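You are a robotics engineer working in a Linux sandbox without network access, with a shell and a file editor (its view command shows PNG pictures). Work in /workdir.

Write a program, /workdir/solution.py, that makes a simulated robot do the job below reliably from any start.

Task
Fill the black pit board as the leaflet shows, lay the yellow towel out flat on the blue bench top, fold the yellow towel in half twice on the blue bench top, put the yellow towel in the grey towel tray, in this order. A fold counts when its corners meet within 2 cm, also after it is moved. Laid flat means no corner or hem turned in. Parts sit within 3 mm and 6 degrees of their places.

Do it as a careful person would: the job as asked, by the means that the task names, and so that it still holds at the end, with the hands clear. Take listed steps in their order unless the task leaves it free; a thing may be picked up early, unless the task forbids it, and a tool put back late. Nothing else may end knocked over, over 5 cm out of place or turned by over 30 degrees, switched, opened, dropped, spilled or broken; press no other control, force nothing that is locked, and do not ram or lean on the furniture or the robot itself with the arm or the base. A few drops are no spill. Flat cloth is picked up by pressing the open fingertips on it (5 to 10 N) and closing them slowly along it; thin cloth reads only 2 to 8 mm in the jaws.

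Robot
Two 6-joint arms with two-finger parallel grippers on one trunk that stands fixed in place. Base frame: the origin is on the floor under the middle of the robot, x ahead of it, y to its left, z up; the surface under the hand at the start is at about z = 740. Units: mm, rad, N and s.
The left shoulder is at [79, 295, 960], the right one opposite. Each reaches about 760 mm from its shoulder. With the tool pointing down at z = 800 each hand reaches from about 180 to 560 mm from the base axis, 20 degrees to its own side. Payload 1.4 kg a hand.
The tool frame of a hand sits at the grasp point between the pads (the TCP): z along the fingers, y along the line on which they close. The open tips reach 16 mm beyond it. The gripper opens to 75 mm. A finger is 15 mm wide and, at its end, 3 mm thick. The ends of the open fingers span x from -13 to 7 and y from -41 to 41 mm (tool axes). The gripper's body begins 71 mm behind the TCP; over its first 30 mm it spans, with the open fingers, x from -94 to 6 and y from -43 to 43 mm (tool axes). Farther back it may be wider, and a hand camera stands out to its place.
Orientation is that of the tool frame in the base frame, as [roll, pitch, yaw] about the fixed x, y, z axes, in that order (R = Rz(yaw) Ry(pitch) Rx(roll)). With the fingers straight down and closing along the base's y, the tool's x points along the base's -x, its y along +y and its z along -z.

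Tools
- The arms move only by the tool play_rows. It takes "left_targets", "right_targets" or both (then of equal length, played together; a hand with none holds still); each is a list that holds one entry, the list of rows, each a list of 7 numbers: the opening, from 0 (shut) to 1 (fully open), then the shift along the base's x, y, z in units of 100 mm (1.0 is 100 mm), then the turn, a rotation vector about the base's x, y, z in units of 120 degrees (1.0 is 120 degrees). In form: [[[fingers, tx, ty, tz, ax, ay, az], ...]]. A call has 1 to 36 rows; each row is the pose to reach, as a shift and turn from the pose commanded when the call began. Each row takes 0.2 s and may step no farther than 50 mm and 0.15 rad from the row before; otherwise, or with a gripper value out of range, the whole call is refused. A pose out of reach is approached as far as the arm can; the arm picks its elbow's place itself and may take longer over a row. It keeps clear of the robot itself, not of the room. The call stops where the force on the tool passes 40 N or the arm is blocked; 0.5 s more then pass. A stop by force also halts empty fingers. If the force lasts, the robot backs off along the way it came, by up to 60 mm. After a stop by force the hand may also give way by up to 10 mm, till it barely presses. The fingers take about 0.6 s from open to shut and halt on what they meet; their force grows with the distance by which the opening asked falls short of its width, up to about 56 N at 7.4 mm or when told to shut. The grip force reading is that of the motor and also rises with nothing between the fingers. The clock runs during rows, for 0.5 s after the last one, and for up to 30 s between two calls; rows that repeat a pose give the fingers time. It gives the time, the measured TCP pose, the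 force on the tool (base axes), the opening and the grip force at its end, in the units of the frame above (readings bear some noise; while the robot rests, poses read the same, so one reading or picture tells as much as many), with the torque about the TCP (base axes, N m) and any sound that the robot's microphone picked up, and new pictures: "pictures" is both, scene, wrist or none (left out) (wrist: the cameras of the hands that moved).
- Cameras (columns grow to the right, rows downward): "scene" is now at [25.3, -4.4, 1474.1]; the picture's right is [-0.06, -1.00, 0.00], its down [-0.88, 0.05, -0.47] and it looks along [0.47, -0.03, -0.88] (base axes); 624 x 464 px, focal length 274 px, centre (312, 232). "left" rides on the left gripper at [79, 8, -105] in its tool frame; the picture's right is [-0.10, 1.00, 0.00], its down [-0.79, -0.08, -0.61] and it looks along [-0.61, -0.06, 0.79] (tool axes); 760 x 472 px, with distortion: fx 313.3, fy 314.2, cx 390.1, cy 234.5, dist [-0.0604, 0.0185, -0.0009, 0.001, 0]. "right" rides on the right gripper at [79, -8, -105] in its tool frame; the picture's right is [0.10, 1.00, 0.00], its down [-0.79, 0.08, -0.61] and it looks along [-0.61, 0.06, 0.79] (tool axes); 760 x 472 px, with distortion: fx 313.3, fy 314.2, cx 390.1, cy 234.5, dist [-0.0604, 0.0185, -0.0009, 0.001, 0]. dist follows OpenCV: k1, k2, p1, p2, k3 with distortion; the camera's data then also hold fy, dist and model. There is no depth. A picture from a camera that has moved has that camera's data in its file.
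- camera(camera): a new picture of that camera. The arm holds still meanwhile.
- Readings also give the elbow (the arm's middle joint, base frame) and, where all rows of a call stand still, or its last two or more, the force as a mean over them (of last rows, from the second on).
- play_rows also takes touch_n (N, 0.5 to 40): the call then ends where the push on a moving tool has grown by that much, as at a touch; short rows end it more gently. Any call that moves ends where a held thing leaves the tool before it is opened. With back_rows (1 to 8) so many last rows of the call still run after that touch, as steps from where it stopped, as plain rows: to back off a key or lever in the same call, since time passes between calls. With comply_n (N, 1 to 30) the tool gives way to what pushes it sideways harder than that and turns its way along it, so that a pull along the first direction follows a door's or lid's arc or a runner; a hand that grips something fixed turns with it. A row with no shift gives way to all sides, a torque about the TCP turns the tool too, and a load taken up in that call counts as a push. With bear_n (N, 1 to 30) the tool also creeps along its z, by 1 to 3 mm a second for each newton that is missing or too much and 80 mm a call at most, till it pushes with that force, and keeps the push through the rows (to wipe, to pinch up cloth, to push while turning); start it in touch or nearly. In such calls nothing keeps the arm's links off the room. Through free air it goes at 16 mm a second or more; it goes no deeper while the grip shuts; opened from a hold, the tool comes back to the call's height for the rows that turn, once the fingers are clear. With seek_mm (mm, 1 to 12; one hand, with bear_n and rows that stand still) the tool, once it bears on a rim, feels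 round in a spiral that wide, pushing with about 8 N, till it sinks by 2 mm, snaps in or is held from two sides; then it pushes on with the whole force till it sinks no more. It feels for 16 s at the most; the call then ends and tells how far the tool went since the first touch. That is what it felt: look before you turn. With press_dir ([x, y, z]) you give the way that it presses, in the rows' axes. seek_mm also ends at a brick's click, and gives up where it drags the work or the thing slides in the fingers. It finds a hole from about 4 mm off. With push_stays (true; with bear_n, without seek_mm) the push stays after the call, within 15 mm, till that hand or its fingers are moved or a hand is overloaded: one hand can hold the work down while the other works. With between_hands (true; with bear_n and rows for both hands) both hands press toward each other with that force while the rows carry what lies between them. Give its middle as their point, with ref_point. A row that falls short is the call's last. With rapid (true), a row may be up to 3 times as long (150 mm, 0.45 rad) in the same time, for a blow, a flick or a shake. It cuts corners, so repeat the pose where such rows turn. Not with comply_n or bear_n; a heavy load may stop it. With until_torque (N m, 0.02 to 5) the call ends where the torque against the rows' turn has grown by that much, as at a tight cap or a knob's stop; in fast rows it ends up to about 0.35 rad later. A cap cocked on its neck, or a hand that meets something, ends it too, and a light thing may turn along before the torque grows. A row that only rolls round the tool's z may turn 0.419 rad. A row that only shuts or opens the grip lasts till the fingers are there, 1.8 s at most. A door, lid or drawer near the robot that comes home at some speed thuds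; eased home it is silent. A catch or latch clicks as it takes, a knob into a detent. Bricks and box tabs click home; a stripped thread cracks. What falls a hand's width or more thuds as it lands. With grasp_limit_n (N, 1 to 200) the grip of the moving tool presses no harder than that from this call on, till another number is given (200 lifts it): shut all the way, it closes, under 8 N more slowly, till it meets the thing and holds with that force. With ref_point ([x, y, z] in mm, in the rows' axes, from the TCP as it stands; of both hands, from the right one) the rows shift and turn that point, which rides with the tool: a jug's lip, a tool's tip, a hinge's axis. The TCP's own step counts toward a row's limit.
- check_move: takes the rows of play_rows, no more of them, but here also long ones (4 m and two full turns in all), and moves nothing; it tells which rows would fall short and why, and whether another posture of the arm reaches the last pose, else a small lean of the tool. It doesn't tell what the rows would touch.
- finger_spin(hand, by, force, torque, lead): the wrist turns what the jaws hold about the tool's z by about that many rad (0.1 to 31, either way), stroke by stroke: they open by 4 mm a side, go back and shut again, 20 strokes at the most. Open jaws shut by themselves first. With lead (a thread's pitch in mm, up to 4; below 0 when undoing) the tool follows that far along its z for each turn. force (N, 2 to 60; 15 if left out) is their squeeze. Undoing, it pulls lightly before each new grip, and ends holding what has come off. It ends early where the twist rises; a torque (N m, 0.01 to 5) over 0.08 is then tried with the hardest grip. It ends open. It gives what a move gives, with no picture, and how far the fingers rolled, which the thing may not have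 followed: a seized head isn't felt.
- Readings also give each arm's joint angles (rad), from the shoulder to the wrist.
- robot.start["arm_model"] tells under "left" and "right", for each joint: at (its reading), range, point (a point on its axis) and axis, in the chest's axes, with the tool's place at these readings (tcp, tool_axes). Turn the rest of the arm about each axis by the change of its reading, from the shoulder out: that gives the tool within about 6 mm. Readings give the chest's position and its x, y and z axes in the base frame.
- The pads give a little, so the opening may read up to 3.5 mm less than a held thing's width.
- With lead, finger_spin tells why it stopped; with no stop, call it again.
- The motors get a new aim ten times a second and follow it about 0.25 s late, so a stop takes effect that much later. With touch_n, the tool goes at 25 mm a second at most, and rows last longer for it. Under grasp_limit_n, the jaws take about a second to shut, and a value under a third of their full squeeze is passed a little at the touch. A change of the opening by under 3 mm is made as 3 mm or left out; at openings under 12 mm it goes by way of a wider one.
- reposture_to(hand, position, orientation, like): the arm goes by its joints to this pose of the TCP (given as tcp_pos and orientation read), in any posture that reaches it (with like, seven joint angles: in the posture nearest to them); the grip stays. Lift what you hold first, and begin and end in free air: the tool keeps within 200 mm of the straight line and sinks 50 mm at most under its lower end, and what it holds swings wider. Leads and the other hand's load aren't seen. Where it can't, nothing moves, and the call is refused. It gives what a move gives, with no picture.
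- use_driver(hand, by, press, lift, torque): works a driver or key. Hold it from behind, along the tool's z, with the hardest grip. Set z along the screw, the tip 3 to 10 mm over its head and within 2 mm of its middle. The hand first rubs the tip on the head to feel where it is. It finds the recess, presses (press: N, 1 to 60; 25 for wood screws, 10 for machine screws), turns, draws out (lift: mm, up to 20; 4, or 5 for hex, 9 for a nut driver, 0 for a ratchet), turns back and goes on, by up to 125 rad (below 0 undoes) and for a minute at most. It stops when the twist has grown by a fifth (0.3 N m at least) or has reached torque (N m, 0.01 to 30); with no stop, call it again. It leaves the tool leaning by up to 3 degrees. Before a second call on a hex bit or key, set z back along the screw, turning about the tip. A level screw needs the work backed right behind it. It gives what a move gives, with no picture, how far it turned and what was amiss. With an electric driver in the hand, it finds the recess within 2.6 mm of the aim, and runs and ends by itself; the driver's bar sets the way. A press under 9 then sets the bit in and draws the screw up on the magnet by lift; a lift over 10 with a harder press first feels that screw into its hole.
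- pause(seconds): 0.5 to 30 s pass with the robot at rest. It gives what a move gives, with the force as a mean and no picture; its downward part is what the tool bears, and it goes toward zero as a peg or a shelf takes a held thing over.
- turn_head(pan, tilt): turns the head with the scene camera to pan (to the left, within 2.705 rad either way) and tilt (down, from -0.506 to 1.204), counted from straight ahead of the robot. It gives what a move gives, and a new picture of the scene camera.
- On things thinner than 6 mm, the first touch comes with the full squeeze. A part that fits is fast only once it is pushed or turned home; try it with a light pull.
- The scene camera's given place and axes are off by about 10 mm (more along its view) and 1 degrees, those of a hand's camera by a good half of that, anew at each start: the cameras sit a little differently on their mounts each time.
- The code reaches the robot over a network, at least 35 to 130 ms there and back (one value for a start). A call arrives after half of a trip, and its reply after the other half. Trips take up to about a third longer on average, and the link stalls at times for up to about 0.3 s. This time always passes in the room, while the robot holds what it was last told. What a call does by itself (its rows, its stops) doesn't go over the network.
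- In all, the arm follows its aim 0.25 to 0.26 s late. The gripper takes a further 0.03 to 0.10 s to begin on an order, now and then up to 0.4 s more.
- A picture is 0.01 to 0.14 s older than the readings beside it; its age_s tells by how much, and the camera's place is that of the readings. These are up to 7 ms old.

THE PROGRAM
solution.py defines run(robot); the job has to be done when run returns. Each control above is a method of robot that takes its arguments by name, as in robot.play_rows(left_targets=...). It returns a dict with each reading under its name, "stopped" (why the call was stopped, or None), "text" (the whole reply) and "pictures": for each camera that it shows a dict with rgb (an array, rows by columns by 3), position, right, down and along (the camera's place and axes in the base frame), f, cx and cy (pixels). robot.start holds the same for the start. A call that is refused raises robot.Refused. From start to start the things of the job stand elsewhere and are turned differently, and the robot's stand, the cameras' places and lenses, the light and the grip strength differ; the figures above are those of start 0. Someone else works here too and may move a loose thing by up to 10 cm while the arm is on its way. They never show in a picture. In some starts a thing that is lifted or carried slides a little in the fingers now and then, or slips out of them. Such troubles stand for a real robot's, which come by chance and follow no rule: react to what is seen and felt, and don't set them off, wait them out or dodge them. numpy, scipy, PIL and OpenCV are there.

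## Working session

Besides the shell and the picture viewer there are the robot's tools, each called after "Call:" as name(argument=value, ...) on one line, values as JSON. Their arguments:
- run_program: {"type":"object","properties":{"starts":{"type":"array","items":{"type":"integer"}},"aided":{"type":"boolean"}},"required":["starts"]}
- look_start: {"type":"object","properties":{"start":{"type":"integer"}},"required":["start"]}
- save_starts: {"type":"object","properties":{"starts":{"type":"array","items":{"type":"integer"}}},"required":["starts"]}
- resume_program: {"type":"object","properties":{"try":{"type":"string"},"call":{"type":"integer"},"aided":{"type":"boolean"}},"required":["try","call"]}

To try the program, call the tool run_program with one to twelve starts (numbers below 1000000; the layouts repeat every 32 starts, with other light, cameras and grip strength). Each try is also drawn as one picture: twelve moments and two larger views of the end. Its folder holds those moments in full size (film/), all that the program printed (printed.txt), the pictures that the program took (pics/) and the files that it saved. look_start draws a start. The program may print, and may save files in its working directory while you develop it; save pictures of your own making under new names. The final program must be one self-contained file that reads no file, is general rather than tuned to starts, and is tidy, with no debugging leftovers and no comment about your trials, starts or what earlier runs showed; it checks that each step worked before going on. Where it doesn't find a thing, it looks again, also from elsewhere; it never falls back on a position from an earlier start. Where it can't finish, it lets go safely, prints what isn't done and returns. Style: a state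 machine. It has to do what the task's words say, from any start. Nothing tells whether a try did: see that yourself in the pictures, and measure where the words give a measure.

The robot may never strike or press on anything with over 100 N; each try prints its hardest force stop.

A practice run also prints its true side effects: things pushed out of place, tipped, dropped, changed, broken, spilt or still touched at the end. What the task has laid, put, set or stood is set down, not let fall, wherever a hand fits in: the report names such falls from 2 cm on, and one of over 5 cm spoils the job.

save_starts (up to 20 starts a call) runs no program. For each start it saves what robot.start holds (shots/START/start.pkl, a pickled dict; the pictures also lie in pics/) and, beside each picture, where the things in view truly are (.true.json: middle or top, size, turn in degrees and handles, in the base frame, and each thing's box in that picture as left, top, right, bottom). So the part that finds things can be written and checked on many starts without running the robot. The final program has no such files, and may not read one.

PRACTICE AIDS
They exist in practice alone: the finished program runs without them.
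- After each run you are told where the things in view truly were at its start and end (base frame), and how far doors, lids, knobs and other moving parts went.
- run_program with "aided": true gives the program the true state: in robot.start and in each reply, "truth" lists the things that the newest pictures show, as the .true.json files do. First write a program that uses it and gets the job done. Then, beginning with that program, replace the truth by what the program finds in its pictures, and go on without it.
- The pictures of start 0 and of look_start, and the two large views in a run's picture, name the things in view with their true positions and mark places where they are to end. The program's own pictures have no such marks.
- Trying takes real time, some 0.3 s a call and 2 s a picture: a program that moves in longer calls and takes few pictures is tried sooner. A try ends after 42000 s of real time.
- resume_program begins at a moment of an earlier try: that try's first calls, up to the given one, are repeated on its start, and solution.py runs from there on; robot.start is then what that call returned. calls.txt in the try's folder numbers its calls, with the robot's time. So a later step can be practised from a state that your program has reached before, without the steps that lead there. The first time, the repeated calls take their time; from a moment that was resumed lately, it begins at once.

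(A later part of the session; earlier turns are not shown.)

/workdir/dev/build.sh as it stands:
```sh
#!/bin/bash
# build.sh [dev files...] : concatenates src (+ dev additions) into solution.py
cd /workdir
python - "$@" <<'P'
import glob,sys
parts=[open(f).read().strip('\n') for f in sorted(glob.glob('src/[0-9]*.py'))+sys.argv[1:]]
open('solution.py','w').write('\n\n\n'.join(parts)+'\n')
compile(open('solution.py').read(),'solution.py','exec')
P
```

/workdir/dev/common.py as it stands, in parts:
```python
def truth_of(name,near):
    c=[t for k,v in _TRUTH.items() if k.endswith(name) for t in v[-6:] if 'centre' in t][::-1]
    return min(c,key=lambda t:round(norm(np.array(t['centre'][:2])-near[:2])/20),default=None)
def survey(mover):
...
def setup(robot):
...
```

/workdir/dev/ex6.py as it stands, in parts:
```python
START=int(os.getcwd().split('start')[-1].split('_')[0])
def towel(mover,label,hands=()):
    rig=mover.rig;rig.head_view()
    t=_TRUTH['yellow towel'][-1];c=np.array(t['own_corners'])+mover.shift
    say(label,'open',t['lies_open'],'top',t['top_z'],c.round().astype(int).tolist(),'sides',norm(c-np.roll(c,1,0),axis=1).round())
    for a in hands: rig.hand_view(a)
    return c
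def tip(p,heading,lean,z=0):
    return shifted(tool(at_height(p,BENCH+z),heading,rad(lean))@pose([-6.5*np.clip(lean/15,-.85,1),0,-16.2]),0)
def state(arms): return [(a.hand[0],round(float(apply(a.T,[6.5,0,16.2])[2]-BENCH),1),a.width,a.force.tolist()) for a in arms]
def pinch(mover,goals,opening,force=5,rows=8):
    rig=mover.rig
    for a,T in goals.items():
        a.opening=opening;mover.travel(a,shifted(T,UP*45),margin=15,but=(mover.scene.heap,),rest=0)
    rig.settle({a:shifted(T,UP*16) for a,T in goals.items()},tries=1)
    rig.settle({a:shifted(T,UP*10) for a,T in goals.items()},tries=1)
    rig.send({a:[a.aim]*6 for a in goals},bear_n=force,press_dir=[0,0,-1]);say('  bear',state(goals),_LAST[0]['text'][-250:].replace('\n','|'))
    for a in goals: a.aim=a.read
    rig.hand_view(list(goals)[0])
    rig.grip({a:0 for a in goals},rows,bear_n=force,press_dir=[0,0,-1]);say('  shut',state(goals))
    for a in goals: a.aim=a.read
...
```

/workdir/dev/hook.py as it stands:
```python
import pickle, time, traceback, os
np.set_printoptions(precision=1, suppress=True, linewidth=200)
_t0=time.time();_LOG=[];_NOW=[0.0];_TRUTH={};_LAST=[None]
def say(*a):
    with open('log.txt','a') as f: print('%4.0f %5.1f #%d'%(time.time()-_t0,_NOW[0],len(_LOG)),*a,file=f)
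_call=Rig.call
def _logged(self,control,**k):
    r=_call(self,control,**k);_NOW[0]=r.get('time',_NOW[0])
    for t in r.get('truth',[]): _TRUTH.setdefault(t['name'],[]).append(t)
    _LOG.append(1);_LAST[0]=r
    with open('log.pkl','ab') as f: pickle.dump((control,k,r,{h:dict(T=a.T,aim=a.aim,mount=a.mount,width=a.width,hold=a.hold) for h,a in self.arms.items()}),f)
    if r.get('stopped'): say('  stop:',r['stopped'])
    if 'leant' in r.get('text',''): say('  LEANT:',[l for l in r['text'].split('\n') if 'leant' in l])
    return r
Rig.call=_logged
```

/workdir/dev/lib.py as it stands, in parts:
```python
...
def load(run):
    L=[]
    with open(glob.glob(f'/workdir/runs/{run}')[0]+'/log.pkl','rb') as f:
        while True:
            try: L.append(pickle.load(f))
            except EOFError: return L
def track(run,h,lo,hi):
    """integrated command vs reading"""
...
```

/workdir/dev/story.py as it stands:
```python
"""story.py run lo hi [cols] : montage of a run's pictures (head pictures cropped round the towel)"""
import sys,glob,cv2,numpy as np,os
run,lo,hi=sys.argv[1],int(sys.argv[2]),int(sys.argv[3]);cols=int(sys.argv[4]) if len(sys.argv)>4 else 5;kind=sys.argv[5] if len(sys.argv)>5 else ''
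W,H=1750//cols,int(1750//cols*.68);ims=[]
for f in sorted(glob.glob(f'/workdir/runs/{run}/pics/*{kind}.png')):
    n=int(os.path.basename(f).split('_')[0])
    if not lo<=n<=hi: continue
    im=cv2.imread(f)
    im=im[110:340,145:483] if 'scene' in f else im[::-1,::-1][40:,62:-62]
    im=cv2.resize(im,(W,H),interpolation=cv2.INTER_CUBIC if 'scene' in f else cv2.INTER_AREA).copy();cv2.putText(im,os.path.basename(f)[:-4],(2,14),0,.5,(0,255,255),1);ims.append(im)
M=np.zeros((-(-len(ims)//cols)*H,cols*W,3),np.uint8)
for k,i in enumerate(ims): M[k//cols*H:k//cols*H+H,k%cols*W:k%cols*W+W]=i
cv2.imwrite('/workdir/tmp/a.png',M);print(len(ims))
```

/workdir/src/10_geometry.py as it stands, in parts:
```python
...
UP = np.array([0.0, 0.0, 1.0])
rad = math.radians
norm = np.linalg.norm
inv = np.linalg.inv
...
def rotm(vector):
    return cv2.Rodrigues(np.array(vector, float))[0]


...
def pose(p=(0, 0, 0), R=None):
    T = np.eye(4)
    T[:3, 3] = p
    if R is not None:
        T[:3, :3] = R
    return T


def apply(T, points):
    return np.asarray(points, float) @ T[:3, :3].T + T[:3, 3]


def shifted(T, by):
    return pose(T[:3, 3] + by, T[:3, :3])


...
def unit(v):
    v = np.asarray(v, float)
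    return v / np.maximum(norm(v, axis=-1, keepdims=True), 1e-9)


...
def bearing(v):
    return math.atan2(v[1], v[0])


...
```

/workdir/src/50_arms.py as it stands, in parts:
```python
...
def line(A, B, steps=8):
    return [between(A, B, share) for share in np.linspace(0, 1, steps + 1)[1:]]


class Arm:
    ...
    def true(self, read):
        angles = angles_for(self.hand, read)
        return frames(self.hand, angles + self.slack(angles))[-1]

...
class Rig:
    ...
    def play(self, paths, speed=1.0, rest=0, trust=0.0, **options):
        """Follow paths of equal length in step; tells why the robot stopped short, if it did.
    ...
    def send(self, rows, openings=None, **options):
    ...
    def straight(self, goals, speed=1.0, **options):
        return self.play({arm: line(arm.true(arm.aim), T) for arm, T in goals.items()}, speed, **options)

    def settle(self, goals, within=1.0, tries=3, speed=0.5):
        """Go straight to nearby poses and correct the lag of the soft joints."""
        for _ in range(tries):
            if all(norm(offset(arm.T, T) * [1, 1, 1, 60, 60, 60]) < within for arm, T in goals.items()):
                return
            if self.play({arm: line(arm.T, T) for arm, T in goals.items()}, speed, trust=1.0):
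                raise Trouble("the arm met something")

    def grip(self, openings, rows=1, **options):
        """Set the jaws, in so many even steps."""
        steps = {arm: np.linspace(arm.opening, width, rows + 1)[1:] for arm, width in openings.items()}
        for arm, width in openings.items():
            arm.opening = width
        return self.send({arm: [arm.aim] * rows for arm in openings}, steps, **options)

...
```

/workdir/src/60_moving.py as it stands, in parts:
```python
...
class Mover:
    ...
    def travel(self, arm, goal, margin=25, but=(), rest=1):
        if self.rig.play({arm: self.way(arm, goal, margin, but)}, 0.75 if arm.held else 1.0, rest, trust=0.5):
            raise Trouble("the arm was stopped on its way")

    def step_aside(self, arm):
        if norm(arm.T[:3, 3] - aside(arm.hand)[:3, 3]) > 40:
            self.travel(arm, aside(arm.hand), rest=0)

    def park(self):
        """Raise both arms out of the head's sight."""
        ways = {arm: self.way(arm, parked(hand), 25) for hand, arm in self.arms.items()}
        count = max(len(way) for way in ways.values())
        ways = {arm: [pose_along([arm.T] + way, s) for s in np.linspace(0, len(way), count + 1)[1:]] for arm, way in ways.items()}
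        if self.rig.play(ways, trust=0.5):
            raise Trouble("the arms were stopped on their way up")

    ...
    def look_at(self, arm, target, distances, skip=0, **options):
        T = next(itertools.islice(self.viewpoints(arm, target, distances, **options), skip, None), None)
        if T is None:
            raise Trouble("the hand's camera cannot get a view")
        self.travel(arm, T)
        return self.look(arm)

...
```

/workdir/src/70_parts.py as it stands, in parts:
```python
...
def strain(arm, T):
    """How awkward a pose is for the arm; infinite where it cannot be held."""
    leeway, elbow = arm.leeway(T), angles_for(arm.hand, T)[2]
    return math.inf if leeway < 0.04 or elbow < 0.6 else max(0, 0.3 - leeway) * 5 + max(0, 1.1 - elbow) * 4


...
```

View /workdir/tmp/a.png

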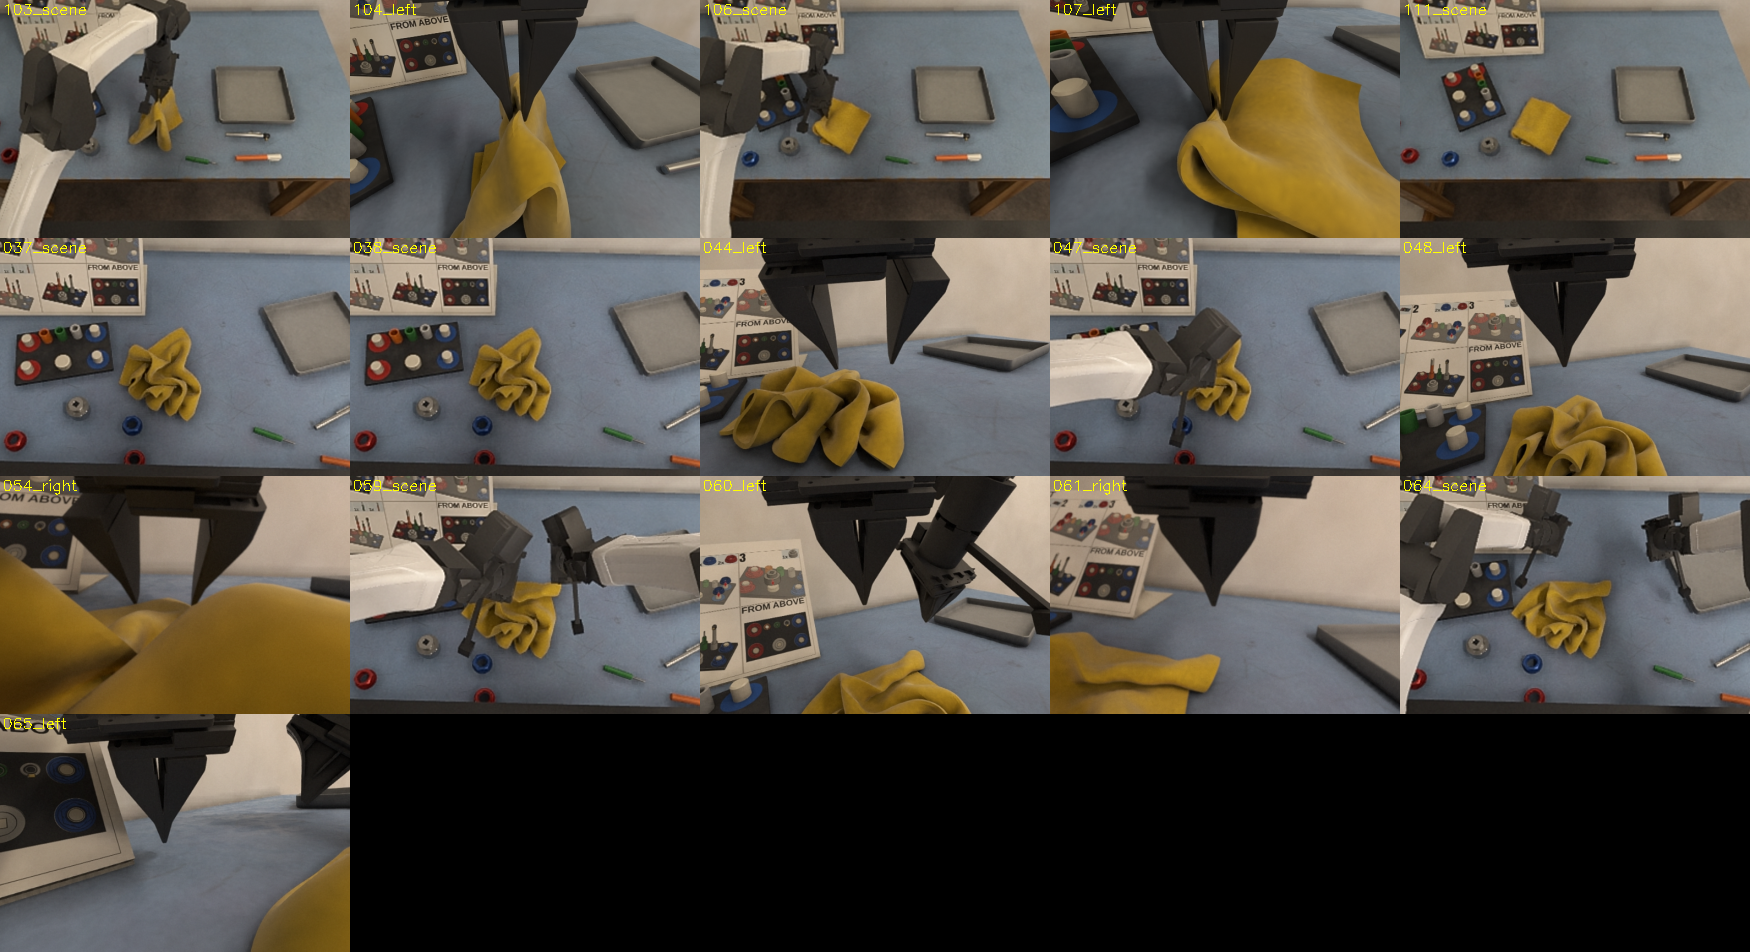

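```bash
cd /workdir; python - <<'P'
exec(open('/workdir/dev/lib.py').read())
track('010_start1','left',34,40)
track('010_start1','left',50,68)
L=load('010_start1');print(L[38][2]['text'][:60],'...',L[38][2]['text'][-700:]);print([k for k in L[38][2]])
L=load('010_start43');print(L[33][2]['text'][-300:])
P
python dev/story.py 010_start10 44 58 5
```

```text
34 play 17 t54.8 step [ 204.9 -325.2 -505.4] read [484.3 -25.6 806.2] lag [ 7.8  0.2 22.3] F [0.6, -0.1, 0.6] w 44.0 
35 play 2 t55.7 step [ -0.3   0.1 -30.4] read [485.2 -27.4 777.4] lag [ 9.1 -1.6 23.9] F [0.2, -0.8, 0.1] w 44.0 
36 play 1 t56.5 step [-1.3  1.9 -7.6] read [485.8 -26.5 773.2] lag [10.9 -2.6 27.4] F [-0.1, 1.5, 1.5] w 44.0 
37 play 6 t58.3 step [0. 0. 0.] read [489.7 -29.  767.3] lag [14.8 -5.1 21.5] F [-0.7, -0.4, 2.5] w 44.0 
39 play 8 t70.2 step [0. 0. 0.] read [503.  -36.7 764.2] lag [ 28.1 -12.8  18.4] F [-1.1, 1.2, 5.9] w 4.4 
40 play 10 t72.8 step [-90.3  70.4  87.8] read [393.9  47.2 817.3] lag [  9.3   0.7 -16.4] F [0.6, -1.2, -0.8] w 4.3 
50 play 17 t93.8 step [-30.5 138.2 235.9] read [ 361.9  172.8 1054.4] lag [  7.7 -11.8 -15.2] F [-0.3, -2.8, 0.3] w 4.2 
54 play 21 t99.0 step [ 265.5    0.8 -318. ] read [642.1 168.1 765.3] lag [ 22.4 -17.3  13.7] F [0.3, -1.7, 5.0] w 4.2 
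58 play 4 t100.9 step [0. 0. 0.] read [643.9 171.7 763. ] lag [ 24.2 -13.7  11.4] F [-0.4, -2.3, 3.7] w 44.6 
59 play 4 t102.3 step [-4.1 -0.9 53.2] read [621.2 183.8 784.3] lag [  5.6  -0.7 -20.5] F [-1.1, -0.1, -0.9] w 44.8 
60 play 17 t106.4 step [-344.8  120.9  499.2] read [ 278.6  306.3 1290.6] lag [  7.8   0.9 -13.4] F [0.0, -0.6, 0.9] w 44.8 
62 play 17 t110.5 step [ 273.2 -140.6 -491.8] read [551.6 166.3 799. ] lag [  7.6   1.4 -13.3] F [-2.3, 0.1, 0.3] w 39.8 
63 play 0 t114.6 step [0. 0. 0.] read [551.6 166.4 798.7] lag [  7.6   1.5 -13.6] F [-1.6, 0.6, 0.1] w 39.8 
64 play 2 t115.6 step [  4.8  -4.5 -22.7] read [556.8 161.3 776.6] lag [  8.    0.9 -12.9] F [-3.0, 1.0, 0.0] w 39.8 
65 play 1 t116.4 step [-0.3  0.6 -6.6] read [557.3 161.  770.9] lag [  8.8   0.  -12. ] F [-1.0, 0.0, 0.0] w 39.8 
66 play 6 t118.2 step [0. 0. 0.] read [558.  160.6 761.2] lag [  9.5  -0.4 -21.7] F [-0.7, 0.8, 3.4] w 39.8 
68 play 8 t125.5 step [0. 0. 0.] read [560.1 159.4 760.5] lag [ 11.6  -1.6 -22.4] F [-1.6, 0.5, 6.3] w 4.6 
time: 70.2
left_tcp_pos: [503.0, -36.7, 764.2]
left_orientat ... 04, 0.03]
left_gripper_width: 4.4
left_finger_force: 10.6
left_joint angles: [0.67, 0.88, 0.0, 1.653, -0.202, 1.663, 0.087]
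left_elbow: [234.9, 160.9, 1128.0]
right_tcp_pos: [281.0, -299.4, 1311.8]
right_orientation: [0.129, 1.545, 0.129]
right_ft_force: [-0.2, -0.4, 0.7]
right_mean force: [0.01, -0.11, 0.17]
right_torque: [0.02, 0.01, 0.02]
right_gripper_width: 75.0
right_finger_force: 0.1
right_joint angles: [0.01, -0.794, 0.0, 1.662, 0.677, 1.581, 0.003]
right_elbow: [-107.9, -301.9, 1145.2]
left joints allow a turn about the tool's z of: [2.094, -1.92]
chest position: [-0.2, -0.2, 960.1]
chest axes: [[1.0, 0.0, 0.0001], [0.0, 1.0, 0.0], [-0.0001, 0.0, 1.0]]
head pan, tilt: [0.002, 1.049]
['stopped', 'text', 'time', 'left_tcp_pos', 'left_orientation', 'left_ft_force', 'left_mean force', 'left_torque', 'left_gripper_width', 'left_finger_force', 'left_joint angles', 'left_elbow', 'right_tcp_pos', 'right_orientation', 'right_ft_force', 'right_mean force', 'right_torque', 'right_gripper_width', 'right_finger_force', 'right_joint angles', 'right_elbow', "left joints allow a turn about the tool's z of", 'chest position', 'chest axes', 'head pan, tilt', 'truth', 'pictures']
.1
right_joint angles: [0.047, -0.805, 0.0, 1.676, 0.674, 1.614, -0.009]
right_elbow: [-109.9, -308.0, 1143.0]
left joints allow a turn about the tool's z of: [0.0, -1.047]
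chest position: [-0.0, 0.0, 959.9]
chest axes: [[1.0, 0.0, 0.0], [0.0, 1.0, 0.0], [0.0, 0.0, 1.0]]
head pan, tilt: [0.0, 1.051]
4
```

View /workdir/tmp/a.png

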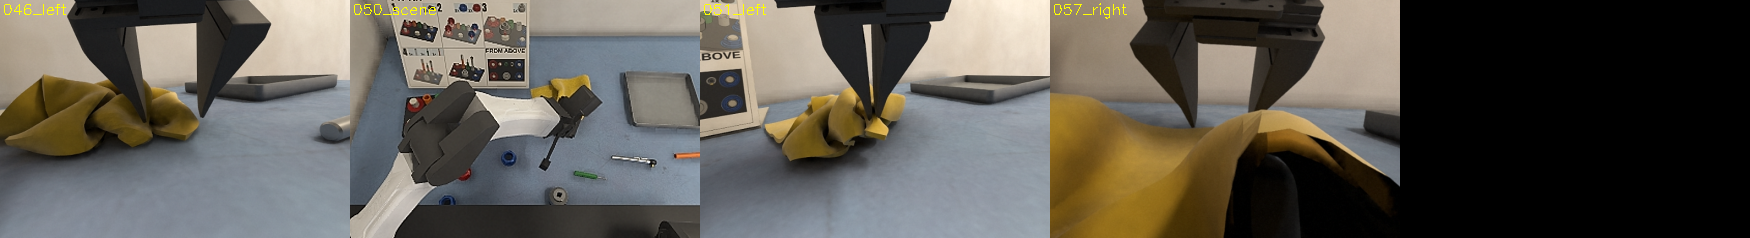

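```bash
cd /workdir
python - <<'P'
s=open('/workdir/dev/ex6.py').read()
head=s[:s.index('def pinch')]
open('/workdir/dev/ex7.py','w').write(head+'''
def pinch(mover,goals,opening,force=5,rows=2):
    rig=mover.rig
    for a,T in goals.items():
        a.opening=opening
        try: mover.travel(a,shifted(T,UP*45),margin=15,but=(mover.scene.heap,),rest=0)
        except Trouble as e: say('no way',strain(a,T));rig.straight({a:shifted(T,UP*45)})
    rig.settle({a:shifted(T,UP*20) for a,T in goals.items()},tries=1)
    rig.settle({a:shifted(T,UP*12) for a,T in goals.items()},tries=1)
    rig.send({a:[a.aim]*5 for a in goals},bear_n=force,press_dir=[0,0,-1])
    rig.grip({a:0 for a in goals},rows,bear_n=force,press_dir=[0,0,-1]);say('  shut',state(goals),[(apply(inv(T)@a.T,[0,0,16])-[0,0,16]).round(1) for a,T in goals.items()])
    rig.play({a:[shifted(a.true(a.aim),UP*35)] for a in goals},0.4)
    for a in goals: a.aim=a.read
def release(mover,arms,opening=30):
    rig=mover.rig
    rig.grip({a:opening for a in arms},2)
    rig.straight({a:shifted(a.true(a.aim),UP*60) for a in arms},0.5)
def along(rig,paths,speed,**k):
    P={}
    for a,path in paths.items():
        pts=[a.true(a.aim)]+path;P[a]=[T for A,B in zip(pts,pts[1:]) for T in line(A,B,4)]
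    s=rig.play(P,speed,**k);say('  moved',state(paths))
def rolled(T,n,deg):
    p=apply(T,[0,0,14]);return pose(p)@pose(R=rotm(np.cross(UP,n)*rad(deg)))@pose(-p)@T
def run(robot):
  try:
    mover=setup(robot);S=mover.scene;rig=mover.rig;L,R=mover.arms['left'],mover.arms['right']
    mover.shift=(S.board.spot()[0]-truth_of('pit board',S.board.spot()[0])['centre'])*[1,1,0]
    V=START//32;yc,x0,half=45,325,130
    R.opening=0;mover.travel(R,tip([345,0],rad(90),10,60));along(rig,{R:[tip([345,0],rad(90),10,3),tip([330,-200],rad(90),10,3),tip([330,-200],rad(90),10,80)]},.6)
    for p in S.parts[5:]: p.T=None
    c=towel(mover,'start')
    def inward(k): return unit((unit(c[(k+1)%4]-c[k])+unit(c[k-1]-c[k]))*[1,1,0])
    u=unit((c[2]-c[1])*[1,1,0]);pinch(mover,{L:tip(c[1]+u*14,bearing(u),30)},40)
    along(rig,{L:[tip([400,20],rad(-20),30,50),tip([275,110],rad(-25),30,110)]},0.5)
    c=towel(mover,'dragged');S.heap=None
    w=inward(2);pinch(mover,{R:tip(c[2]+w*22,rad(45),25)},40)
    def pair(x,z,half=half): return {L:tip([x,yc+half],rad(-25),33,z),R:tip([x,yc-half],rad(25),33,z)}
    def go(keys,speed,**k): along(rig,{a:[pair(*key)[a] for key in keys] for a in (L,R)},speed,**k)
    def lay():
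        go([(x0+60,200,half-15),(x0-35,300,half)],0.7,rest=2);towel(mover,'hanging')
        go([(x0-20,262),(x0+50,190),(x0+160,90),(x0+245,28),(x0+272,12)],0.55,trust=.7)
        release(mover,[L,R],40);mover.park();return towel(mover,'flat')
    c=lay()
    if V%2==0 or _TRUTH['yellow towel'][-1]['lies_open']<.97:
        pinch(mover,{L:tip(c[1]+inward(1)*22,rad(-10),28),R:tip(c[2]+inward(2)*22,rad(10),28)},40);half=norm(c[1]-c[2])/2-15;c=lay()
    a,b=(c[1]+c[0])/2,(c[2]+c[3])/2;u=unit((b-a)*[1,1,0]);hd=bearing(u);inset=[25,25,45,45,25,25,25,25][V];op=[40,40,40,40,28,28,55,55][V];roll=35*(V%2)
    G={L:tip(a+u*inset,hd,28),R:tip(b-u*inset,hd+math.pi,30)}
    pinch(mover,G,op);n=np.cross(u,UP)
    def both(keys,speed,**k): along(rig,{q:[rolled(shifted(T,n*x+UP*z),n,r) for x,z,r in keys] for q,T in G.items()},speed,**k)
    both([(0,90,0),(-25,160,0)],0.5,rest=1);towel(mover,'ridge')
    both([(-5,132,0),(35,98,roll/3),(90,48,roll*.7),(135,20,roll),(150,14,roll)],0.4,trust=.7);towel(mover,'over',[L])
    release(mover,[L,R],22);mover.park();c=towel(mover,'once');say('MISS1 along',(c[1]-c[0])@-n,(c[2]-c[3])@-n,'across',(c[1]-c[0])@u,(c[2]-c[3])@u)
    m=c.mean(0)+n*[70,70,70,70,70,70,55,85][V];u=unit((c[2]+c[3]-c[0]-c[1])*[1,1,0]);hd=bearing(np.cross(UP,u));n1=n
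    G={R:tip(m,hd,[15,15,0,0,15,15,15,15][V])};pinch(mover,G,[50,50,50,50,70,70,50,50][V],6);n=u
    both([(0,90,0),(-60,175,0)],0.5,rest=1);towel(mover,'ridge2',[R])
    both([(-50,140,0),(-5,103,roll/3),(50,55,roll*.7),(95,27,roll),(115,20,roll)],0.4,trust=.7);towel(mover,'over2',[R])
    release(mover,[R],28);mover.park();c=towel(mover,'twice');say('MISS2',cdist(c[:,:2],c[:,:2]).max(),((c-c.mean(0))@np.array([n,n1]).T).round().tolist())
    mover.look_at(L,c.mean(0),(220,280))
    mover.step_aside(L);o=c.mean(0);d=unit(n+n1)
    spot,hd,back=[(o+n*112+n1*70,hd,n),(o+d*32,bearing(-d),-d),(o+n*70+n1*70,hd,n),(o+n*112+n1*70,hd,n)][V%4]
    T=tip(spot,hd,15);pinch(mover,{R:T},[60,60,70,75][V%4],8)
    tc=S.tray.spot()[0];reach=[105,160,50,105][V%4];end=tc+back*[40,65,0,40][V%4]
    def at(s,z): return tip(end+back*s,hd,28,z)
    along(rig,{R:[shifted(T,UP*(reach+40)),at(-reach-15,reach+70)]},.5,rest=1);towel(mover,'carried',[R])
    along(rig,{R:[at(-reach-15,reach+15),at(-reach*.7,reach*.7),at(-reach*.25,reach*.3+10),at(0,24)]},.4,trust=.7)
    release(mover,[R],45);mover.park();c=towel(mover,'tray');say('MISS3',cdist(c[:,:2],c[:,:2]).max(),((c-c.mean(0))@np.array([n,n1]).T).round().tolist())
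    mover.look_at(R,tc,(260,320))
  except Exception: say(traceback.format_exc())
''')
P
dev/build.sh dev/hook.py dev/common.py dev/ex7.py
```

```text
(no output)
```

Call:
run_program(starts=[1,33,65,97,129,161,193,225], aided=true)

```text
start 1: the program ran to its end; ended at 159 s after 84 calls; force stops 0; side effects: none; picture: runs/011_start1/film.png
truly, at the start (base frame, mm): black pit board middle [580.0, 337.0, 763.0], turned -154.0 degrees; red wheel nut middle [366.0, 477.0, 750.0], turned 8.0 degrees; red wheel nut middle [472.0, 564.0, 750.0], turned -87.0 degrees; blue wheel nut middle [356.0, 359.0, 750.0], turned 19.0 degrees; blue wheel nut middle [420.0, 636.0, 750.0], turned 39.0 degrees; wheel nut socket middle [389.0, 247.0, 761.0], turned 28.0 degrees; orange paint marker middle [355.0, -227.0, 747.0], turned 2.0 degrees; green valve tool middle [347.0, -69.0, 746.0], turned 160.0 degrees; tyre pressure tester middle [425.0, -207.0, 747.0], turned -9.0 degrees; yellow towel middle [589.0, -4.0, 759.0], its own corners [[558.0, 65.0, 743.0], [474.0, -20.0, 743.0], [722.0, -113.0, 743.0], [623.0, 96.0, 744.0]], 38% lying open; tray top [567.0, -243.0, 744.0], turned -89.0 degrees; grey towel tray middle [567.0, -243.0, 752.0], turned -89.0 degrees
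truly, at the end (base frame, mm): black pit board middle [580.0, 337.0, 763.0], turned -154.0 degrees; red wheel nut middle [366.0, 477.0, 750.0], turned 8.0 degrees; red wheel nut middle [472.0, 564.0, 750.0], turned -87.0 degrees; blue wheel nut middle [356.0, 359.0, 750.0], turned 19.0 degrees; blue wheel nut middle [420.0, 636.0, 750.0], turned 39.0 degrees; wheel nut socket middle [389.0, 247.0, 761.0], turned 28.0 degrees; orange paint marker middle [402.0, -243.0, 747.0], turned -17.0 degrees; tyre pressure tester middle [429.0, -207.0, 748.0], turned -179.0 degrees; yellow towel middle [418.0, -75.0, 754.0], its own corners [[313.0, 34.0, 764.0], [346.0, -175.0, 743.0], [622.0, -93.0, 755.0], [360.0, -195.0, 743.0]], 43% lying open; blue bench top top [648.0, 80.0, 740.0], turned -90.0 degrees; tray top [567.0, -243.0, 744.0], turned -89.0 degrees; grey towel tray middle [567.0, -243.0, 752.0], turned -89.0 degrees

start 33: the program ran to its end; ended at 203 s after 107 calls; force stops 0; side effects: none; picture: runs/011_start33/film.png
truly, at the start (base frame, mm): black pit board middle [580.0, 337.0, 763.0], turned -154.0 degrees; red wheel nut middle [366.0, 477.0, 750.0], turned 8.0 degrees; red wheel nut middle [472.0, 564.0, 750.0], turned -87.0 degrees; blue wheel nut middle [356.0, 359.0, 750.0], turned 19.0 degrees; blue wheel nut middle [420.0, 636.0, 750.0], turned 39.0 degrees; wheel nut socket middle [389.0, 247.0, 761.0], turned 28.0 degrees; orange paint marker middle [355.0, -227.0, 747.0], turned 2.0 degrees; green valve tool middle [347.0, -69.0, 746.0], turned 160.0 degrees; tyre pressure tester middle [425.0, -207.0, 747.0], turned -9.0 degrees; yellow towel middle [589.0, -4.0, 759.0], its own corners [[558.0, 65.0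, 743.0], [474.0, -20.0, 743.0], [722.0, -113.0, 743.0], [623.0, 95.0, 744.0]], 38% lying open; blue bench top top [648.0, 80.0, 740.0], turned -90.0 degrees; tray top [567.0, -243.0, 744.0], turned -89.0 degrees; grey towel tray middle [567.0, -243.0, 752.0], turned -89.0 degrees
truly, at the end (base frame, mm): black pit board middle [580.0, 337.0, 763.0], turned -154.0 degrees; red wheel nut middle [366.0, 477.0, 750.0], turned 8.0 degrees; red wheel nut middle [472.0, 564.0, 750.0], turned -87.0 degrees; blue wheel nut middle [356.0, 359.0, 750.0], turned 19.0 degrees; blue wheel nut middle [420.0, 636.0, 750.0], turned 39.0 degrees; wheel nut socket middle [389.0, 247.0, 761.0], turned 28.0 degrees; orange paint marker middle [355.0, -227.0, 747.0], turned 2.0 degrees; green valve tool middle [344.0, -70.0, 746.0], turned 171.0 degrees; tyre pressure tester middle [425.0, -207.0, 747.0], turned -9.0 degrees; yellow towel middle [557.0, -239.0, 765.0], its own corners [[641.0, -171.0, 754.0], [652.0, -166.0, 769.0], [618.0, -325.0, 747.0], [639.0, -182.0, 751.0]], 24% lying open; blue bench top top [648.0, 80.0, 740.0], turned -90.0 degrees; tray top [567.0, -243.0, 744.0], turned -89.0 degrees; grey towel tray middle [567.0, -243.0, 752.0], turned -89.0 degrees

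start 65: the program ran to its end; ended at 154 s after 71 calls; force stops 0; side effects: none; picture: runs/011_start65/film.png
truly, at the start (base frame, mm): black pit board middle [580.0, 337.0, 763.0], turned -154.0 degrees; red wheel nut middle [366.0, 477.0, 750.0], turned 8.0 degrees; red wheel nut middle [472.0, 564.0, 750.0], turned -87.0 degrees; blue wheel nut middle [356.0, 359.0, 750.0], turned 19.0 degrees; blue wheel nut middle [420.0, 636.0, 750.0], turned 39.0 degrees; wheel nut socket middle [389.0, 247.0, 761.0], turned 28.0 degrees; orange paint marker middle [355.0, -227.0, 747.0], turned 2.0 degrees; green valve tool middle [347.0, -69.0, 746.0], turned 160.0 degrees; tyre pressure tester middle [425.0, -207.0, 747.0], turned -9.0 degrees; yellow towel middle [589.0, -4.0, 759.0], its own corners [[558.0, 65.0, 743.0], [474.0, -20.0, 743.0], [722.0, -113.0, 743.0], [623.0, 96.0, 744.0]], 38% lying open; blue bench top top [648.0, 80.0, 740.0], turned -90.0 degrees; tray top [567.0, -243.0, 744.0], turned -89.0 degrees; grey towel tray middle [567.0, -243.0, 752.0], turned -89.0 degrees
truly, at the end (base frame, mm): black pit board middle [580.0, 337.0, 763.0], turned -154.0 degrees; red wheel nut middle [366.0, 477.0, 750.0], turned 8.0 degrees; blue wheel nut middle [356.0, 359.0, 750.0], turned 19.0 degrees; blue wheel nut middle [420.0, 636.0, 750.0], turned 39.0 degrees; wheel nut socket middle [389.0, 247.0, 761.0], turned 28.0 degrees; orange paint marker middle [355.0, -227.0, 747.0], turned 2.0 degrees; green valve tool middle [344.0, -74.0, 746.0], turned -175.0 degrees; tyre pressure tester middle [425.0, -207.0, 747.0], turned -9.0 degrees; yellow towel middle [446.0, 141.0, 752.0], its own corners [[334.0, 235.0, 746.0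], [615.0, 165.0, 745.0], [375.0, 214.0, 749.0], [441.0, 0.0, 743.0]], 46% lying open; blue bench top top [648.0, 80.0, 740.0], turned -90.0 degrees; tray top [567.0, -243.0, 744.0], turned -89.0 degrees; grey towel tray middle [567.0, -243.0, 752.0], turned -89.0 degrees; leaflet middle [851.0, 331.0, 873.0], turned -87.0 degrees

start 97: the program ran to its end; ended at 198 s after 103 calls; force stops 0; side effects: none; picture: runs/011_start97/film.png
truly, at the start (base frame, mm): black pit board middle [580.0, 337.0, 763.0], turned -154.0 degrees; red wheel nut middle [366.0, 477.0, 750.0], turned 8.0 degrees; red wheel nut middle [472.0, 564.0, 750.0], turned -87.0 degrees; blue wheel nut middle [356.0, 359.0, 750.0], turned 19.0 degrees; blue wheel nut middle [420.0, 636.0, 750.0], turned 39.0 degrees; wheel nut socket middle [389.0, 247.0, 761.0], turned 28.0 degrees; orange paint marker middle [355.0, -227.0, 747.0], turned 2.0 degrees; green valve tool middle [347.0, -69.0, 746.0], turned 160.0 degrees; tyre pressure tester middle [425.0, -207.0, 747.0], turned -9.0 degrees; yellow towel middle [589.0, -4.0, 759.0], its own corners [[558.0, 65.0, 743.0], [474.0, -20.0, 743.0], [722.0, -113.0, 743.0], [623.0, 96.0, 744.0]], 38% lying open; tray top [567.0, -243.0, 744.0], turned -89.0 degrees; grey towel tray middle [567.0, -243.0, 752.0], turned -89.0 degrees
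truly, at the end (base frame, mm): black pit board middle [580.0, 337.0, 763.0], turned -154.0 degrees; red wheel nut middle [366.0, 477.0, 750.0], turned 8.0 degrees; red wheel nut middle [472.0, 564.0, 750.0], turned -87.0 degrees; blue wheel nut middle [356.0, 359.0, 750.0], turned 19.0 degrees; blue wheel nut middle [420.0, 636.0, 750.0], turned 39.0 degrees; wheel nut socket middle [389.0, 247.0, 761.0], turned 28.0 degrees; orange paint marker middle [355.0, -227.0, 747.0], turned 2.0 degrees; green valve tool middle [348.0, -72.0, 746.0], turned 171.0 degrees; tyre pressure tester middle [425.0, -207.0, 747.0], turned -9.0 degrees; yellow towel middle [566.0, -252.0, 756.0], its own corners [[629.0, -178.0, 751.0], [633.0, -174.0, 764.0], [665.0, -223.0, 747.0], [632.0, -182.0, 747.0]], 28% lying open; blue bench top top [648.0, 80.0, 740.0], turned -90.0 degrees; tray top [567.0, -243.0, 744.0], turned -89.0 degrees; grey towel tray middle [567.0, -243.0, 752.0], turned -89.0 degrees

start 129: the program ran to its end; ended at 243 s after 119 calls; force stops 0; side effects: none; picture: runs/011_start129/film.png
truly, at the start (base frame, mm): black pit board middle [580.0, 337.0, 763.0], turned -154.0 degrees; red wheel nut middle [366.0, 477.0, 750.0], turned 8.0 degrees; red wheel nut middle [472.0, 564.0, 750.0], turned -87.0 degrees; blue wheel nut middle [356.0, 359.0, 750.0], turned 19.0 degrees; blue wheel nut middle [420.0, 636.0, 750.0], turned 39.0 degrees; wheel nut socket middle [389.0, 247.0, 761.0], turned 28.0 degrees; orange paint marker middle [355.0, -227.0, 747.0], turned 2.0 degrees; green valve tool middle [347.0, -69.0, 746.0], turned 160.0 degrees; tyre pressure tester middle [425.0, -207.0, 747.0], turned -9.0 degrees;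 yellow towel middle [589.0, -4.0, 759.0], its own corners [[558.0, 65.0, 743.0], [474.0, -20.0, 743.0], [722.0, -113.0, 743.0], [623.0, 95.0, 744.0]], 38% lying open; blue bench top top [648.0, 80.0, 740.0], turned -90.0 degrees; tray top [567.0, -243.0, 744.0], turned -89.0 degrees; grey towel tray middle [567.0, -243.0, 752.0], turned -89.0 degrees
truly, at the end (base frame, mm): black pit board middle [580.0, 337.0, 763.0], turned -154.0 degrees; red wheel nut middle [366.0, 477.0, 750.0], turned 8.0 degrees; red wheel nut middle [472.0, 564.0, 750.0], turned -87.0 degrees; blue wheel nut middle [356.0, 359.0, 750.0], turned 19.0 degrees; blue wheel nut middle [420.0, 636.0, 750.0], turned 39.0 degrees; wheel nut socket middle [389.0, 247.0, 761.0], turned 28.0 degrees; orange paint marker middle [355.0, -227.0, 747.0], turned 2.0 degrees; green valve tool middle [428.0, -109.0, 746.0], turned 138.0 degrees; tyre pressure tester middle [425.0, -207.0, 747.0], turned -9.0 degrees; yellow towel middle [595.0, -257.0, 757.0], its own corners [[655.0, -172.0, 747.0], [669.0, -182.0, 755.0], [652.0, -246.0, 747.0], [669.0, -205.0, 753.0]], 27% lying open; blue bench top top [648.0, 80.0, 740.0], turned -90.0 degrees; tray top [567.0, -243.0, 744.0], turned -89.0 degrees; grey towel tray middle [567.0, -243.0, 752.0], turned -89.0 degrees

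start 161: the program ran to its end; ended at 195 s after 105 calls; force stops 0; side effects: none; picture: runs/011_start161/film.png
truly, at the start (base frame, mm): black pit board middle [580.0, 337.0, 763.0], turned -154.0 degrees; red wheel nut middle [366.0, 477.0, 750.0], turned 8.0 degrees; red wheel nut middle [472.0, 564.0, 750.0], turned -87.0 degrees; blue wheel nut middle [356.0, 359.0, 750.0], turned 19.0 degrees; blue wheel nut middle [420.0, 636.0, 750.0], turned 39.0 degrees; wheel nut socket middle [389.0, 247.0, 761.0], turned 28.0 degrees; orange paint marker middle [355.0, -227.0, 747.0], turned 2.0 degrees; green valve tool middle [347.0, -69.0, 746.0], turned 160.0 degrees; tyre pressure tester middle [425.0, -207.0, 747.0], turned -9.0 degrees; yellow towel middle [589.0, -4.0, 759.0], its own corners [[558.0, 65.0, 743.0], [474.0, -20.0, 743.0], [722.0, -113.0, 743.0], [623.0, 95.0, 744.0]], 38% lying open; blue bench top top [648.0, 80.0, 740.0], turned -90.0 degrees; tray top [567.0, -243.0, 744.0], turned -89.0 degrees; grey towel tray middle [567.0, -243.0, 752.0], turned -89.0 degrees
truly, at the end (base frame, mm): black pit board middle [580.0, 337.0, 763.0], turned -154.0 degrees; red wheel nut middle [366.0, 477.0, 750.0], turned 8.0 degrees; red wheel nut middle [472.0, 564.0, 750.0], turned -87.0 degrees; blue wheel nut middle [356.0, 359.0, 750.0], turned 19.0 degrees; blue wheel nut middle [420.0, 636.0, 750.0], turned 39.0 degrees; wheel nut socket middle [389.0, 247.0, 761.0], turned 28.0 degrees; orange paint marker middle [355.0, -227.0, 747.0], turned 2.0 degrees; green valve tool middle [332.0, -38.0, 746.0], turned 166.0 degrees; tyre pressure tester middle [425.0, -207.0, 747.0], turned -9.0 degrees; yellow towel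 middle [545.0, -268.0, 761.0], its own corners [[643.0, -156.0, 747.0], [666.0, -170.0, 748.0], [454.0, -251.0, 771.0], [431.0, -254.0, 773.0]], 37% lying open; blue bench top top [648.0, 80.0, 740.0], turned -90.0 degrees; tray top [567.0, -243.0, 744.0], turned -89.0 degrees; grey towel tray middle [567.0, -243.0, 752.0], turned -89.0 degrees

start 193: the program ran to its end; ended at 222 s after 117 calls; force stops 0; side effects: none; picture: runs/011_start193/film.png
truly, at the start (base frame, mm): black pit board middle [580.0, 337.0, 763.0], turned -154.0 degrees; red wheel nut middle [366.0, 477.0, 750.0], turned 8.0 degrees; red wheel nut middle [472.0, 564.0, 750.0], turned -87.0 degrees; blue wheel nut middle [356.0, 359.0, 750.0], turned 19.0 degrees; blue wheel nut middle [420.0, 636.0, 750.0], turned 39.0 degrees; wheel nut socket middle [389.0, 247.0, 761.0], turned 28.0 degrees; orange paint marker middle [355.0, -227.0, 747.0], turned 2.0 degrees; green valve tool middle [347.0, -69.0, 746.0], turned 160.0 degrees; tyre pressure tester middle [425.0, -207.0, 747.0], turned -9.0 degrees; yellow towel middle [589.0, -4.0, 759.0], its own corners [[558.0, 65.0, 743.0], [474.0, -20.0, 743.0], [722.0, -113.0, 743.0], [623.0, 95.0, 744.0]], 38% lying open; blue bench top top [648.0, 80.0, 740.0], turned -90.0 degrees; tray top [567.0, -243.0, 744.0], turned -89.0 degrees; grey towel tray middle [567.0, -243.0, 752.0], turned -89.0 degrees
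truly, at the end (base frame, mm): black pit board middle [580.0, 337.0, 763.0], turned -154.0 degrees; red wheel nut middle [366.0, 477.0, 750.0], turned 8.0 degrees; red wheel nut middle [472.0, 564.0, 750.0], turned -87.0 degrees; blue wheel nut middle [356.0, 359.0, 750.0], turned 19.0 degrees; blue wheel nut middle [420.0, 636.0, 750.0], turned 39.0 degrees; wheel nut socket middle [389.0, 247.0, 761.0], turned 28.0 degrees; orange paint marker middle [355.0, -227.0, 747.0], turned 2.0 degrees; green valve tool middle [346.0, -72.0, 746.0], turned 176.0 degrees; tyre pressure tester middle [425.0, -207.0, 747.0], turned -9.0 degrees; yellow towel middle [583.0, -231.0, 764.0], its own corners [[615.0, -169.0, 747.0], [639.0, -135.0, 747.0], [652.0, -182.0, 748.0], [597.0, -184.0, 747.0]], 26% lying open; blue bench top top [648.0, 80.0, 740.0], turned -90.0 degrees; tray top [567.0, -243.0, 744.0], turned -89.0 degrees; grey towel tray middle [567.0, -243.0, 752.0], turned -89.0 degrees

start 225: the program ran to its end; ended at 194 s after 105 calls; force stops 0; side effects: none; picture: runs/011_start225/film.png
truly, at the start (base frame, mm): black pit board middle [580.0, 337.0, 763.0], turned -154.0 degrees; red wheel nut middle [366.0, 477.0, 750.0], turned 8.0 degrees; red wheel nut middle [472.0, 564.0, 750.0], turned -87.0 degrees; blue wheel nut middle [356.0, 359.0, 750.0], turned 19.0 degrees; blue wheel nut middle [420.0, 636.0, 750.0], turned 39.0 degrees; wheel nut socket middle [389.0, 247.0, 761.0], turned 28.0 degrees; orange paint marker middle [355.0, -227.0, 747.0], turned 2.0 degrees; green valve tool middle [347.0, -69.0, 746.0], turned 160.0 degrees; tyre pressure tester middle [425.0, -207.0, 747.0], turned -9.0 degrees;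 yellow towel middle [589.0, -4.0, 759.0], its own corners [[558.0, 65.0, 743.0], [474.0, -20.0, 743.0], [722.0, -113.0, 743.0], [623.0, 96.0, 744.0]], 38% lying open; tray top [567.0, -243.0, 744.0], turned -89.0 degrees; grey towel tray middle [567.0, -243.0, 752.0], turned -89.0 degrees
truly, at the end (base frame, mm): black pit board middle [580.0, 337.0, 763.0], turned -154.0 degrees; red wheel nut middle [366.0, 477.0, 750.0], turned 8.0 degrees; red wheel nut middle [472.0, 564.0, 750.0], turned -87.0 degrees; blue wheel nut middle [356.0, 359.0, 750.0], turned 19.0 degrees; blue wheel nut middle [420.0, 636.0, 750.0], turned 39.0 degrees; wheel nut socket middle [389.0, 247.0, 761.0], turned 28.0 degrees; orange paint marker middle [355.0, -227.0, 747.0], turned 2.0 degrees; green valve tool middle [341.0, -85.0, 746.0], turned 179.0 degrees; tyre pressure tester middle [425.0, -207.0, 747.0], turned -9.0 degrees; yellow towel middle [602.0, -252.0, 767.0], its own corners [[590.0, -151.0, 747.0], [647.0, -158.0, 758.0], [669.0, -226.0, 747.0], [585.0, -172.0, 749.0]], 25% lying open; blue bench top top [648.0, 80.0, 740.0], turned -90.0 degrees; tray top [567.0, -243.0, 744.0], turned -89.0 degrees; grey towel tray middle [567.0, -243.0, 752.0], turned -89.0 degrees
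```

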